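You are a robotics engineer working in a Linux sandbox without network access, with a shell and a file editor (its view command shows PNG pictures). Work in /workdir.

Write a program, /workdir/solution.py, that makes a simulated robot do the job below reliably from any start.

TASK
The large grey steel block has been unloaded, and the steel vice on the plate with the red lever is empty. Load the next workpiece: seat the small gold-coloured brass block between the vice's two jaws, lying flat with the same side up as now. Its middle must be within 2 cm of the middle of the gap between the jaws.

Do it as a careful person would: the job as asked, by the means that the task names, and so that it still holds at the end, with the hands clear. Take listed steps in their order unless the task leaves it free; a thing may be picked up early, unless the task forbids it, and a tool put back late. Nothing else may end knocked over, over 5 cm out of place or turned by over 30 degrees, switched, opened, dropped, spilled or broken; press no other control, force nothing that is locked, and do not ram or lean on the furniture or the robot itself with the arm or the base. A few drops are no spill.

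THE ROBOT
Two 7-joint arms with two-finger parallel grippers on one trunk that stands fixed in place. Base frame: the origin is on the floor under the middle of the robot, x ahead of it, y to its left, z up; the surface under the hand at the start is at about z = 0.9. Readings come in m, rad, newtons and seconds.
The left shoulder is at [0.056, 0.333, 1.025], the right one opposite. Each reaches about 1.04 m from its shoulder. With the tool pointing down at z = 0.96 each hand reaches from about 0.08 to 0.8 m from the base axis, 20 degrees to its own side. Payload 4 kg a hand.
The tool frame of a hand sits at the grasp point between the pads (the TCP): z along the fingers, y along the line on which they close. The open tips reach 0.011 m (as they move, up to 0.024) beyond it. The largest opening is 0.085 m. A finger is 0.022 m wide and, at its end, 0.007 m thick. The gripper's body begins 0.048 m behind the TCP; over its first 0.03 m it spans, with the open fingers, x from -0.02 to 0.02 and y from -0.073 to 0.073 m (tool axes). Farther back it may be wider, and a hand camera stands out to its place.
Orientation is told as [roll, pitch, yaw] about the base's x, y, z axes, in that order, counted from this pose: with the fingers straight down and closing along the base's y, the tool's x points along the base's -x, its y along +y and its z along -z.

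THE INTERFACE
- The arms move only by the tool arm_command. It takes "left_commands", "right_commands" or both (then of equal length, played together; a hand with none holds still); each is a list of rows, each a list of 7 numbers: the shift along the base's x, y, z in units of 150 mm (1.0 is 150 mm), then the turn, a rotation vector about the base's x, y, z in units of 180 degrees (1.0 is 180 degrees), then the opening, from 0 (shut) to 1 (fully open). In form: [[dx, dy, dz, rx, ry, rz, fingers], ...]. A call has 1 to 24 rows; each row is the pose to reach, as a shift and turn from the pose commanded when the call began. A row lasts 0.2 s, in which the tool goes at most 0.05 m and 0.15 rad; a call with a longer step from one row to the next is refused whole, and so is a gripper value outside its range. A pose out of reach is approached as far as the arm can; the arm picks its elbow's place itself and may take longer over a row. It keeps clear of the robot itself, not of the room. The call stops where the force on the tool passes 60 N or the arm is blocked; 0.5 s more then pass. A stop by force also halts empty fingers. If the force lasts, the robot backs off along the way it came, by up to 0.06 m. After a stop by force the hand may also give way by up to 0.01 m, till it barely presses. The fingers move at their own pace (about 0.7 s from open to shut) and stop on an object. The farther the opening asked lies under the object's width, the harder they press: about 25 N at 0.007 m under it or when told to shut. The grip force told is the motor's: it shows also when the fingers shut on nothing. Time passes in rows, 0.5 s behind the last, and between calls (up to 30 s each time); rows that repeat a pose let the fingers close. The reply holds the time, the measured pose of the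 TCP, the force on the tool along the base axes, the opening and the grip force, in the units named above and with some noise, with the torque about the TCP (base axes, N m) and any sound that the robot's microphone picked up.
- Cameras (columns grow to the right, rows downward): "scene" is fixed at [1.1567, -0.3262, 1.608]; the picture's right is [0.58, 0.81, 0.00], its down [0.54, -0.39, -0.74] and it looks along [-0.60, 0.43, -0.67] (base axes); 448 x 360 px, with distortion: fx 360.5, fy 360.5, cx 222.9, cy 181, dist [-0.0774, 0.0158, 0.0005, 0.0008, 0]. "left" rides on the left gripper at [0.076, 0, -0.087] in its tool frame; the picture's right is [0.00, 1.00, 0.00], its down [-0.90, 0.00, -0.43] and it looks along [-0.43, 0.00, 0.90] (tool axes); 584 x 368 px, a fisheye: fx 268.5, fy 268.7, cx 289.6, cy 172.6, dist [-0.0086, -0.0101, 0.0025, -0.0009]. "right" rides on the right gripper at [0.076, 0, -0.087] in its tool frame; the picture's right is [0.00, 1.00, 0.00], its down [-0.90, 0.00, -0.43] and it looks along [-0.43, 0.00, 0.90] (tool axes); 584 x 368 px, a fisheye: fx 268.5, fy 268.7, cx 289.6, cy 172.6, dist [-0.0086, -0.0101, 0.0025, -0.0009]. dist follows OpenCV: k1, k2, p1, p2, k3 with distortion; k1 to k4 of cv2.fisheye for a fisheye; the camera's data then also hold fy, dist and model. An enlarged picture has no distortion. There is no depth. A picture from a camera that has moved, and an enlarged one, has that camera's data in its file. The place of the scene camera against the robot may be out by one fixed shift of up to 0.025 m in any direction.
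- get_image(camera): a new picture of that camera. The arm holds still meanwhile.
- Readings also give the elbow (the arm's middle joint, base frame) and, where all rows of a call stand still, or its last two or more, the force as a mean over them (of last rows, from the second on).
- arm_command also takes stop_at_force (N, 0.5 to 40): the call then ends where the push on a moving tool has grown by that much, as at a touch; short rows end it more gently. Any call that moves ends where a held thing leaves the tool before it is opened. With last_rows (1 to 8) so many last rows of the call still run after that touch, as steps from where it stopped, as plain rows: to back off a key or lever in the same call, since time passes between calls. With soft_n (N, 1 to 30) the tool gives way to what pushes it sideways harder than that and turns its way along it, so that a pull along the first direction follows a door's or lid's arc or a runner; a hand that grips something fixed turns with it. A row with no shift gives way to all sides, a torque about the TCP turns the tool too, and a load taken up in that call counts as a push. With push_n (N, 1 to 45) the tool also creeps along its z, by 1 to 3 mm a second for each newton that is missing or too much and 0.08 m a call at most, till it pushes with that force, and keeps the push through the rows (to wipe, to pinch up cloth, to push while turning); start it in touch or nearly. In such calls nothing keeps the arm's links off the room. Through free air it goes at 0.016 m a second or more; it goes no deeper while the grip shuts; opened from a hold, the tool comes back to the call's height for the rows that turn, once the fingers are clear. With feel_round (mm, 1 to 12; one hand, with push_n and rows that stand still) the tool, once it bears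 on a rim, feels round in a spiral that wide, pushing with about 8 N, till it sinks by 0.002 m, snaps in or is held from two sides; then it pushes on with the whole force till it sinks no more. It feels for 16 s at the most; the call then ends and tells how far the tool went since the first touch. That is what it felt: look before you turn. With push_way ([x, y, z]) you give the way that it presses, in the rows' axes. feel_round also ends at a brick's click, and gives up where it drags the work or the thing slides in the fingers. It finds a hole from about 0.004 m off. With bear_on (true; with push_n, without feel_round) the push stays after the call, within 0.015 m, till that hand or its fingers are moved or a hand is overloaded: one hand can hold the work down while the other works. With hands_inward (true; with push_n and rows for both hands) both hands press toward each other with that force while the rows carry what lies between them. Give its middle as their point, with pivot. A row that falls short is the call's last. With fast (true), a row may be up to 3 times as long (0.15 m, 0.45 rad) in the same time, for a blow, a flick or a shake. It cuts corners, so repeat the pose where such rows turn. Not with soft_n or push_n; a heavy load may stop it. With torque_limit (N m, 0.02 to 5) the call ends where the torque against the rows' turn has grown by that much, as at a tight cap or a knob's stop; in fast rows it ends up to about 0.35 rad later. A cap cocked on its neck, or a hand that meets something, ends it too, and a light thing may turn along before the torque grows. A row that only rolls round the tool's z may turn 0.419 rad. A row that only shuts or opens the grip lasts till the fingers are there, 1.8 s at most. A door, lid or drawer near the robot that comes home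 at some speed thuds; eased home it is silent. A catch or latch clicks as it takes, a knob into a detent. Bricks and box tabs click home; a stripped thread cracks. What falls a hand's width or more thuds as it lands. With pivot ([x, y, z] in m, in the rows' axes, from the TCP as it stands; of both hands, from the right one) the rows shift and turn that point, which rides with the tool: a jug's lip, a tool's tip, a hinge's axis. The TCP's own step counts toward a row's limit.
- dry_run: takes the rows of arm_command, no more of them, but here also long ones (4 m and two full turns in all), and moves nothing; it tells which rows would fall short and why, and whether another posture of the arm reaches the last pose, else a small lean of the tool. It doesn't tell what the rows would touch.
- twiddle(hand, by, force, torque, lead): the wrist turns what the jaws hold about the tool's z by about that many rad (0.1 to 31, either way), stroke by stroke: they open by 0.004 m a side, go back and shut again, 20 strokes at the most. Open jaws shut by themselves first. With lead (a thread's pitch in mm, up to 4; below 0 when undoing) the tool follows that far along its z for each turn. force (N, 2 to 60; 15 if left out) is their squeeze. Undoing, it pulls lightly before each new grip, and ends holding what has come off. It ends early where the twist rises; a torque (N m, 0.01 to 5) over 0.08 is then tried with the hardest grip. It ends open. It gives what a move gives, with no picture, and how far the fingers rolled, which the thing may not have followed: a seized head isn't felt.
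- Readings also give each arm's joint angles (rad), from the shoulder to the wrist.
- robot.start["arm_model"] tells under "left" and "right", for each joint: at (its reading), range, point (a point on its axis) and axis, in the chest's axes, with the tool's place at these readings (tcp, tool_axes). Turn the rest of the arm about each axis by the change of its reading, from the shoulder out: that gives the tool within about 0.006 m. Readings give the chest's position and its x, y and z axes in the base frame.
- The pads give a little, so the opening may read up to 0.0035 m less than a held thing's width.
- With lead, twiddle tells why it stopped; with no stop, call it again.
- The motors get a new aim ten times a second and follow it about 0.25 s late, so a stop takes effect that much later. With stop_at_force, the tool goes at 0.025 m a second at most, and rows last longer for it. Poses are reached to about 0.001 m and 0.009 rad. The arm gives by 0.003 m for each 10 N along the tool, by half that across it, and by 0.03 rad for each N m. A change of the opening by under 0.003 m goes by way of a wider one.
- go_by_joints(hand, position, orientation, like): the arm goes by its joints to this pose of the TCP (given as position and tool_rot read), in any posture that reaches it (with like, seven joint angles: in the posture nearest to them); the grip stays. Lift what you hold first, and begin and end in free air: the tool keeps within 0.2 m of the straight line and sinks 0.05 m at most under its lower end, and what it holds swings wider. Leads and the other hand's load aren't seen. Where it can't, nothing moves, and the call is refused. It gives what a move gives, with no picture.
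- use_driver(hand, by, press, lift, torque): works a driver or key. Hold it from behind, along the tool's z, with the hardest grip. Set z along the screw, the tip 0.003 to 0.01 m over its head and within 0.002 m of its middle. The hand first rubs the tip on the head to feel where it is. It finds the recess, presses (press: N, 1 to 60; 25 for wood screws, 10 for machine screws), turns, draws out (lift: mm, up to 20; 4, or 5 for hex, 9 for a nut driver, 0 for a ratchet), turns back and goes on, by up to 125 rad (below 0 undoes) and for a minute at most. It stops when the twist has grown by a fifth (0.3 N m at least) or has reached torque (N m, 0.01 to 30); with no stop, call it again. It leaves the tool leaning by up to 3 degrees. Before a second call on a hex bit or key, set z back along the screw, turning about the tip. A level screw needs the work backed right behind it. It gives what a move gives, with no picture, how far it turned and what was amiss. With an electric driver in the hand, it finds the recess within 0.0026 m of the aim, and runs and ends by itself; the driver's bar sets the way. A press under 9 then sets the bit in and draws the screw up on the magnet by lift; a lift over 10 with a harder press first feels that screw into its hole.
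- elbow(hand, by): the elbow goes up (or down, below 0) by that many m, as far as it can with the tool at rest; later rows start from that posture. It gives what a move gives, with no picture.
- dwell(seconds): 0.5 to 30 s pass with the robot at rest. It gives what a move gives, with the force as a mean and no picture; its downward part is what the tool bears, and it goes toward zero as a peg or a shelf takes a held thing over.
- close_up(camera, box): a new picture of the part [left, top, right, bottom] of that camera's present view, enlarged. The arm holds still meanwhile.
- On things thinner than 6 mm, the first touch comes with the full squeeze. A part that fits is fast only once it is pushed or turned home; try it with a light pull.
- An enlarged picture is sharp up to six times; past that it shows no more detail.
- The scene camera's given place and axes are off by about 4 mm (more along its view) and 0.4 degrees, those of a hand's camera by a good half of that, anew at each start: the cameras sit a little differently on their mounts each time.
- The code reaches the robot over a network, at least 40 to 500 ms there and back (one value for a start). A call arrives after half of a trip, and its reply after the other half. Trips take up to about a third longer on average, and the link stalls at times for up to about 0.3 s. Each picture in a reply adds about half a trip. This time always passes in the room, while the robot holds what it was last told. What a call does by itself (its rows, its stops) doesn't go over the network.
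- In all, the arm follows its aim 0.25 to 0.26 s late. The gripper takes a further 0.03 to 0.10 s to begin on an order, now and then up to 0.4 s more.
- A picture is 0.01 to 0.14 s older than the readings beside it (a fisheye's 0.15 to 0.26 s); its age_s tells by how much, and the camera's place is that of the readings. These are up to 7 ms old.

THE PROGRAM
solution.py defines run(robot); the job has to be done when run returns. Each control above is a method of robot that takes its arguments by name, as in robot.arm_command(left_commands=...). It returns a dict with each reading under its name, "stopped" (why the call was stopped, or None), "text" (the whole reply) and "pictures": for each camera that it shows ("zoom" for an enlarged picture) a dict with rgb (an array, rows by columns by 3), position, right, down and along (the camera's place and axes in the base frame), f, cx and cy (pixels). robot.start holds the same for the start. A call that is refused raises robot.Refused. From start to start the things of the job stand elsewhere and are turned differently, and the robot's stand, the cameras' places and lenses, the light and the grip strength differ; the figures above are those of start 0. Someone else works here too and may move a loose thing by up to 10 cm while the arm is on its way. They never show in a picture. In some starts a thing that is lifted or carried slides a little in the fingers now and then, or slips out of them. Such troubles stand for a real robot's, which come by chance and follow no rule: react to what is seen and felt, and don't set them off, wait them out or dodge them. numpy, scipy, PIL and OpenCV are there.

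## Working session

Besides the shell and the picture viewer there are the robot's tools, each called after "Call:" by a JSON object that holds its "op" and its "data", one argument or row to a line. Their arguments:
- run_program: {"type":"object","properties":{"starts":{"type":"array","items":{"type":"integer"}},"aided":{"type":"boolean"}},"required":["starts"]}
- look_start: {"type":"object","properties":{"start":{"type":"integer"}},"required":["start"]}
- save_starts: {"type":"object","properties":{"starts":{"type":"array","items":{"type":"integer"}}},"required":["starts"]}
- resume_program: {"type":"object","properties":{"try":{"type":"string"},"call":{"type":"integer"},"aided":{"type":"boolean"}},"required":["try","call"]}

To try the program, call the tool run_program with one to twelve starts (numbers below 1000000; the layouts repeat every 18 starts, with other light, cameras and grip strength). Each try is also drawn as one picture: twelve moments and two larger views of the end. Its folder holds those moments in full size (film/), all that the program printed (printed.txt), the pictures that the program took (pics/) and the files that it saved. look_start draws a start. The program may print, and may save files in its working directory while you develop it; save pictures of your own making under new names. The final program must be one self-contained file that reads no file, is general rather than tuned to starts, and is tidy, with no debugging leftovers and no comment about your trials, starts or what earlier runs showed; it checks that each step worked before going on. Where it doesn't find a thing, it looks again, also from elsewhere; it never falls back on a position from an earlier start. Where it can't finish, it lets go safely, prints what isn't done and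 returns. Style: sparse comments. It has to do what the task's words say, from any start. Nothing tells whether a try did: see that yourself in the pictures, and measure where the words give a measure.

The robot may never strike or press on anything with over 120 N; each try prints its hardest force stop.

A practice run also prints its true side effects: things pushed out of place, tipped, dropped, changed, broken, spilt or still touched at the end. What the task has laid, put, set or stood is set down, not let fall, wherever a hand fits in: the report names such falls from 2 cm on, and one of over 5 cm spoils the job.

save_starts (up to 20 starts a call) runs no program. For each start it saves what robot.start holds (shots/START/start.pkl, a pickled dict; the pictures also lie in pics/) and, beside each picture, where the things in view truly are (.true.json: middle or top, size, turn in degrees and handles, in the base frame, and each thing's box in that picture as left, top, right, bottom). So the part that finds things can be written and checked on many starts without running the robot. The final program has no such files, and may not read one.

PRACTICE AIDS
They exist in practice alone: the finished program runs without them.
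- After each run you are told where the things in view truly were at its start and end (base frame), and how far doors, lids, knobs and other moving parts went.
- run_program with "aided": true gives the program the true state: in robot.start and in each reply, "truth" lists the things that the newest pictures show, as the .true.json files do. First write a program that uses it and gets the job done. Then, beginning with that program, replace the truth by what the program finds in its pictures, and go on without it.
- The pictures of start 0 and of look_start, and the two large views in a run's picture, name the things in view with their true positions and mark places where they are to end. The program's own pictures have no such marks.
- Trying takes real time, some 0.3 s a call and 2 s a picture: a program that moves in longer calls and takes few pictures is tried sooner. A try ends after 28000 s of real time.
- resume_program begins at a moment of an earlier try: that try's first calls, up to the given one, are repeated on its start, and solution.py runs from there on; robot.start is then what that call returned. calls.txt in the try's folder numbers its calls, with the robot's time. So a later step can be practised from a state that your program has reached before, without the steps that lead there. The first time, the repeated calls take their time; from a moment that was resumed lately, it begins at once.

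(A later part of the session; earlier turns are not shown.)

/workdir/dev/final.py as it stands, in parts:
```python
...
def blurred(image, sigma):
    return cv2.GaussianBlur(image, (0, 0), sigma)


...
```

View /tmp/m202.png

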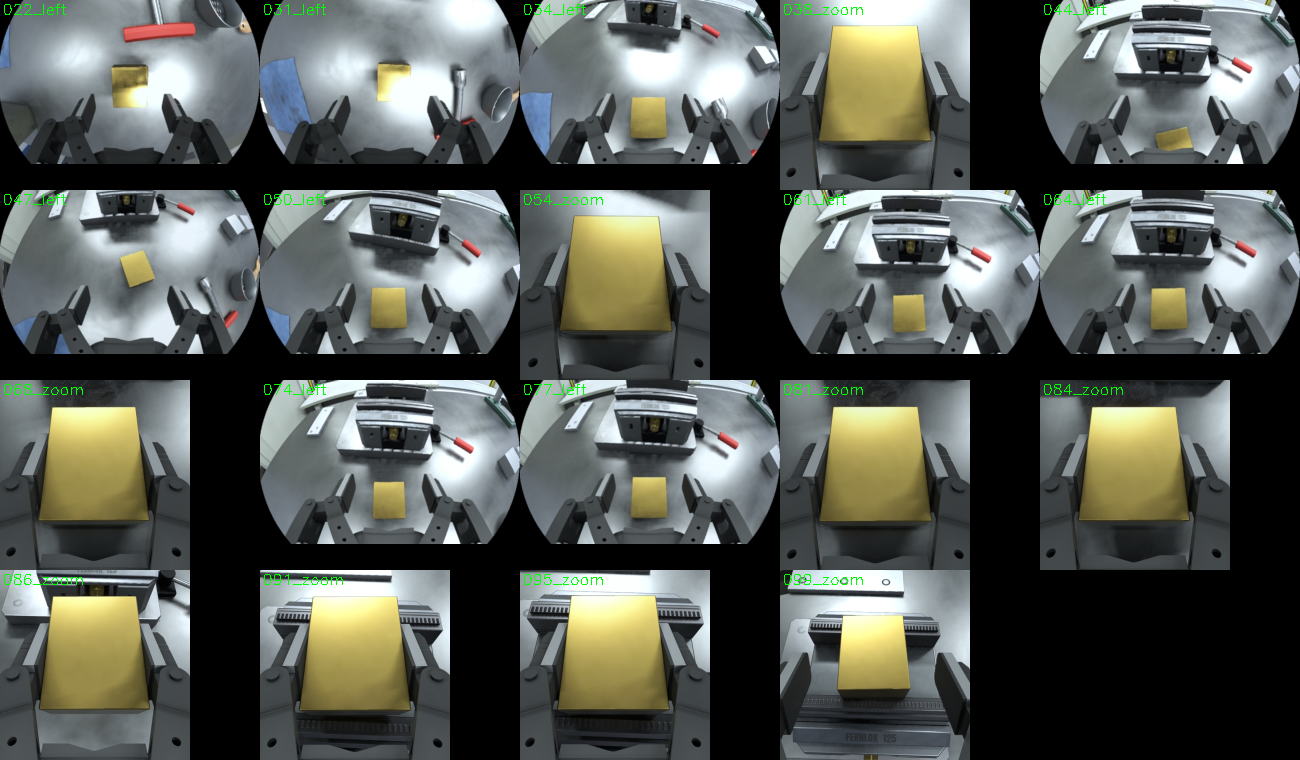

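View /tmp/m204.png

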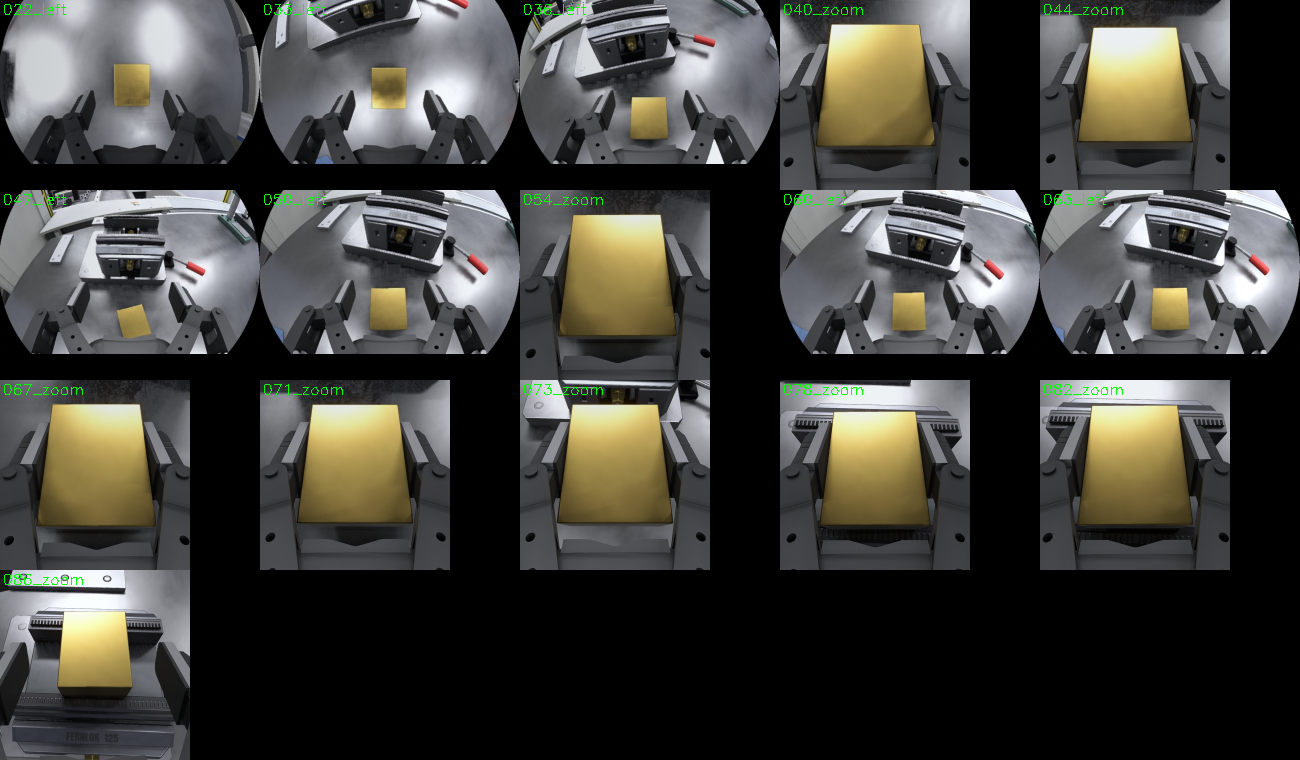

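View /tmp/m207.png

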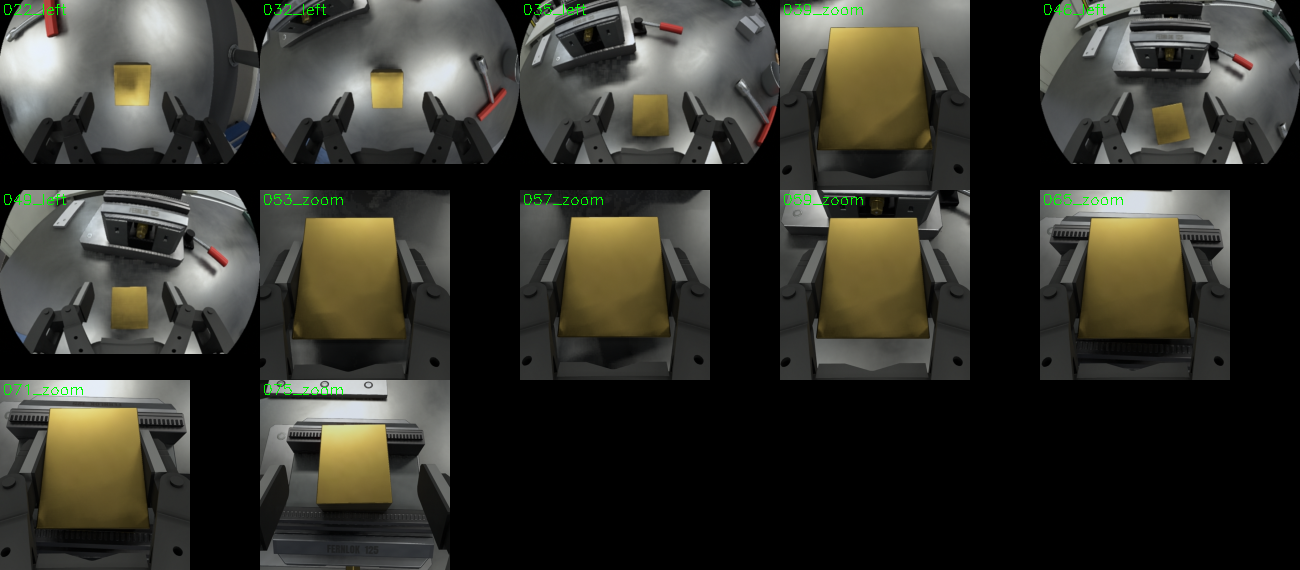

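View /tmp/m209.png

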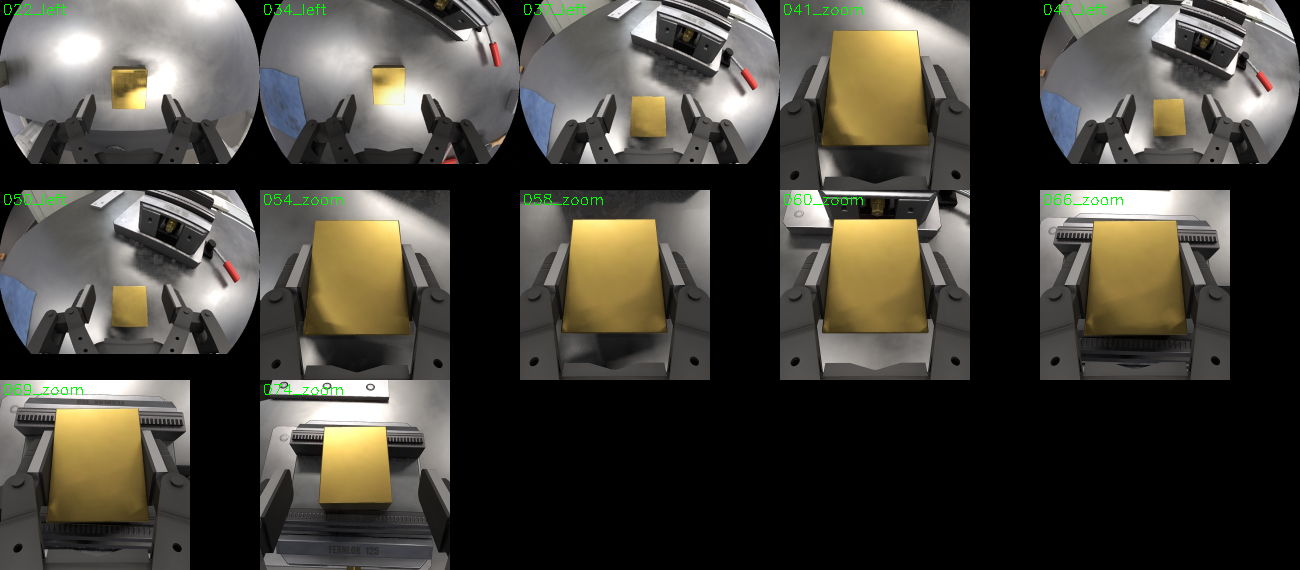

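View /tmp/m211.png

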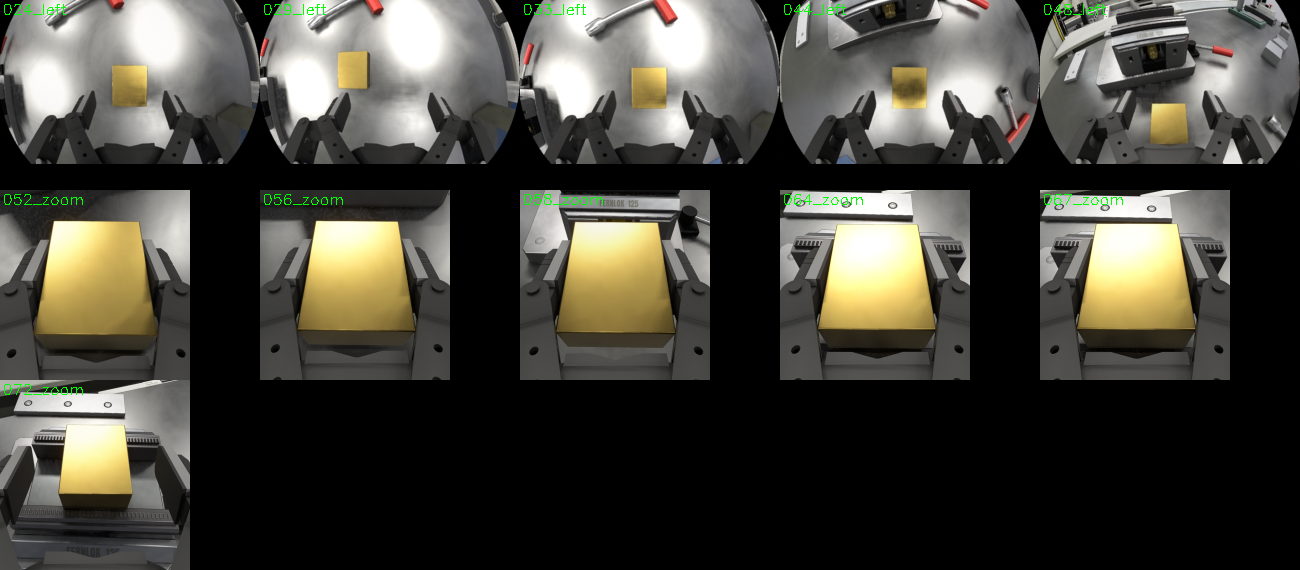

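```bash
cd /workdir/runs; cat > /tmp/f.py <<'E'
import sys,glob,cv2,numpy as np,json,os
sys.path.insert(0,'/workdir/dev')
import final as F
def face(f):
    im=cv2.imread(f)[...,::-1].astype(np.float32)
    r,g,b=cv2.split(cv2.GaussianBlur(im,(0,0),1.2))
    m=((r-b>0.15*r+4)|((r>235)&(g>225)&(r-b>6))).astype(np.uint8)
    m=cv2.morphologyEx(m,cv2.MORPH_OPEN,np.ones((7,7)))
    c=max(cv2.findContours(m,cv2.RETR_EXTERNAL,cv2.CHAIN_APPROX_NONE)[0],key=cv2.contourArea)[:,0].astype(np.float32)
    q=np.float32([c[np.argmin(c@[1,1])],c[np.argmax(c@[1,-1])],c[np.argmax(c@[1,1])],c[np.argmin(c@[1,-1])]])
    H=cv2.getPerspectiveTransform(q,np.float32([[0,0],[100,0],[100,120],[0,120]]))
    gr=np.log(cv2.warpPerspective(cv2.GaussianBlur(im.mean(2),(0,0),1),H,(100,120))+10)[7:-7,7:-7]
    return F.blurred(gr,0.7)-F.blurred(gr,2)
def like(a,b):
    out=[]
    for t in (b,b[::-1,::-1],b[::-1],b[:,::-1]):
        w=(F.blurred(a**2+t**2,5.0)+2e-5)**-1.5
        out.append(cv2.matchTemplate(a*w,(t*w)[5:-5,5:-5],cv2.TM_CCOEFF_NORMED).max())
    return np.round(out,2)
for s,a,bs in ((202,38,(54,68,81,84)),(204,40,(54,67,71)),(207,39,(53,57)),(209,41,(54,58))):
    A=face(f'026_start{s}/pics/{a:03d}_zoom.png')
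    for b in bs: print(s,a,b,like(A,face(f'026_start{s}/pics/{b:03d}_zoom.png')))
E
python /tmp/f.py; cmp /workdir/solution.py 026_start211/solution.py && echo same
```

```text
202 38 54 [0.59 0.11 0.12 0.13]
202 38 68 [0.64 0.11 0.14 0.16]
202 38 81 [0.62 0.1  0.13 0.14]
202 38 84 [0.62 0.14 0.11 0.13]
204 40 54 [0.28 0.12 0.09 0.1 ]
204 40 67 [0.27 0.14 0.07 0.07]
204 40 71 [0.43 0.08 0.07 0.03]
207 39 53 [0.42 0.08 0.07 0.09]
207 39 57 [0.47 0.08 0.12 0.03]
209 41 54 [0.49 0.06 0.1  0.06]
209 41 58 [0.44 0.08 0.08 0.09]
same
```

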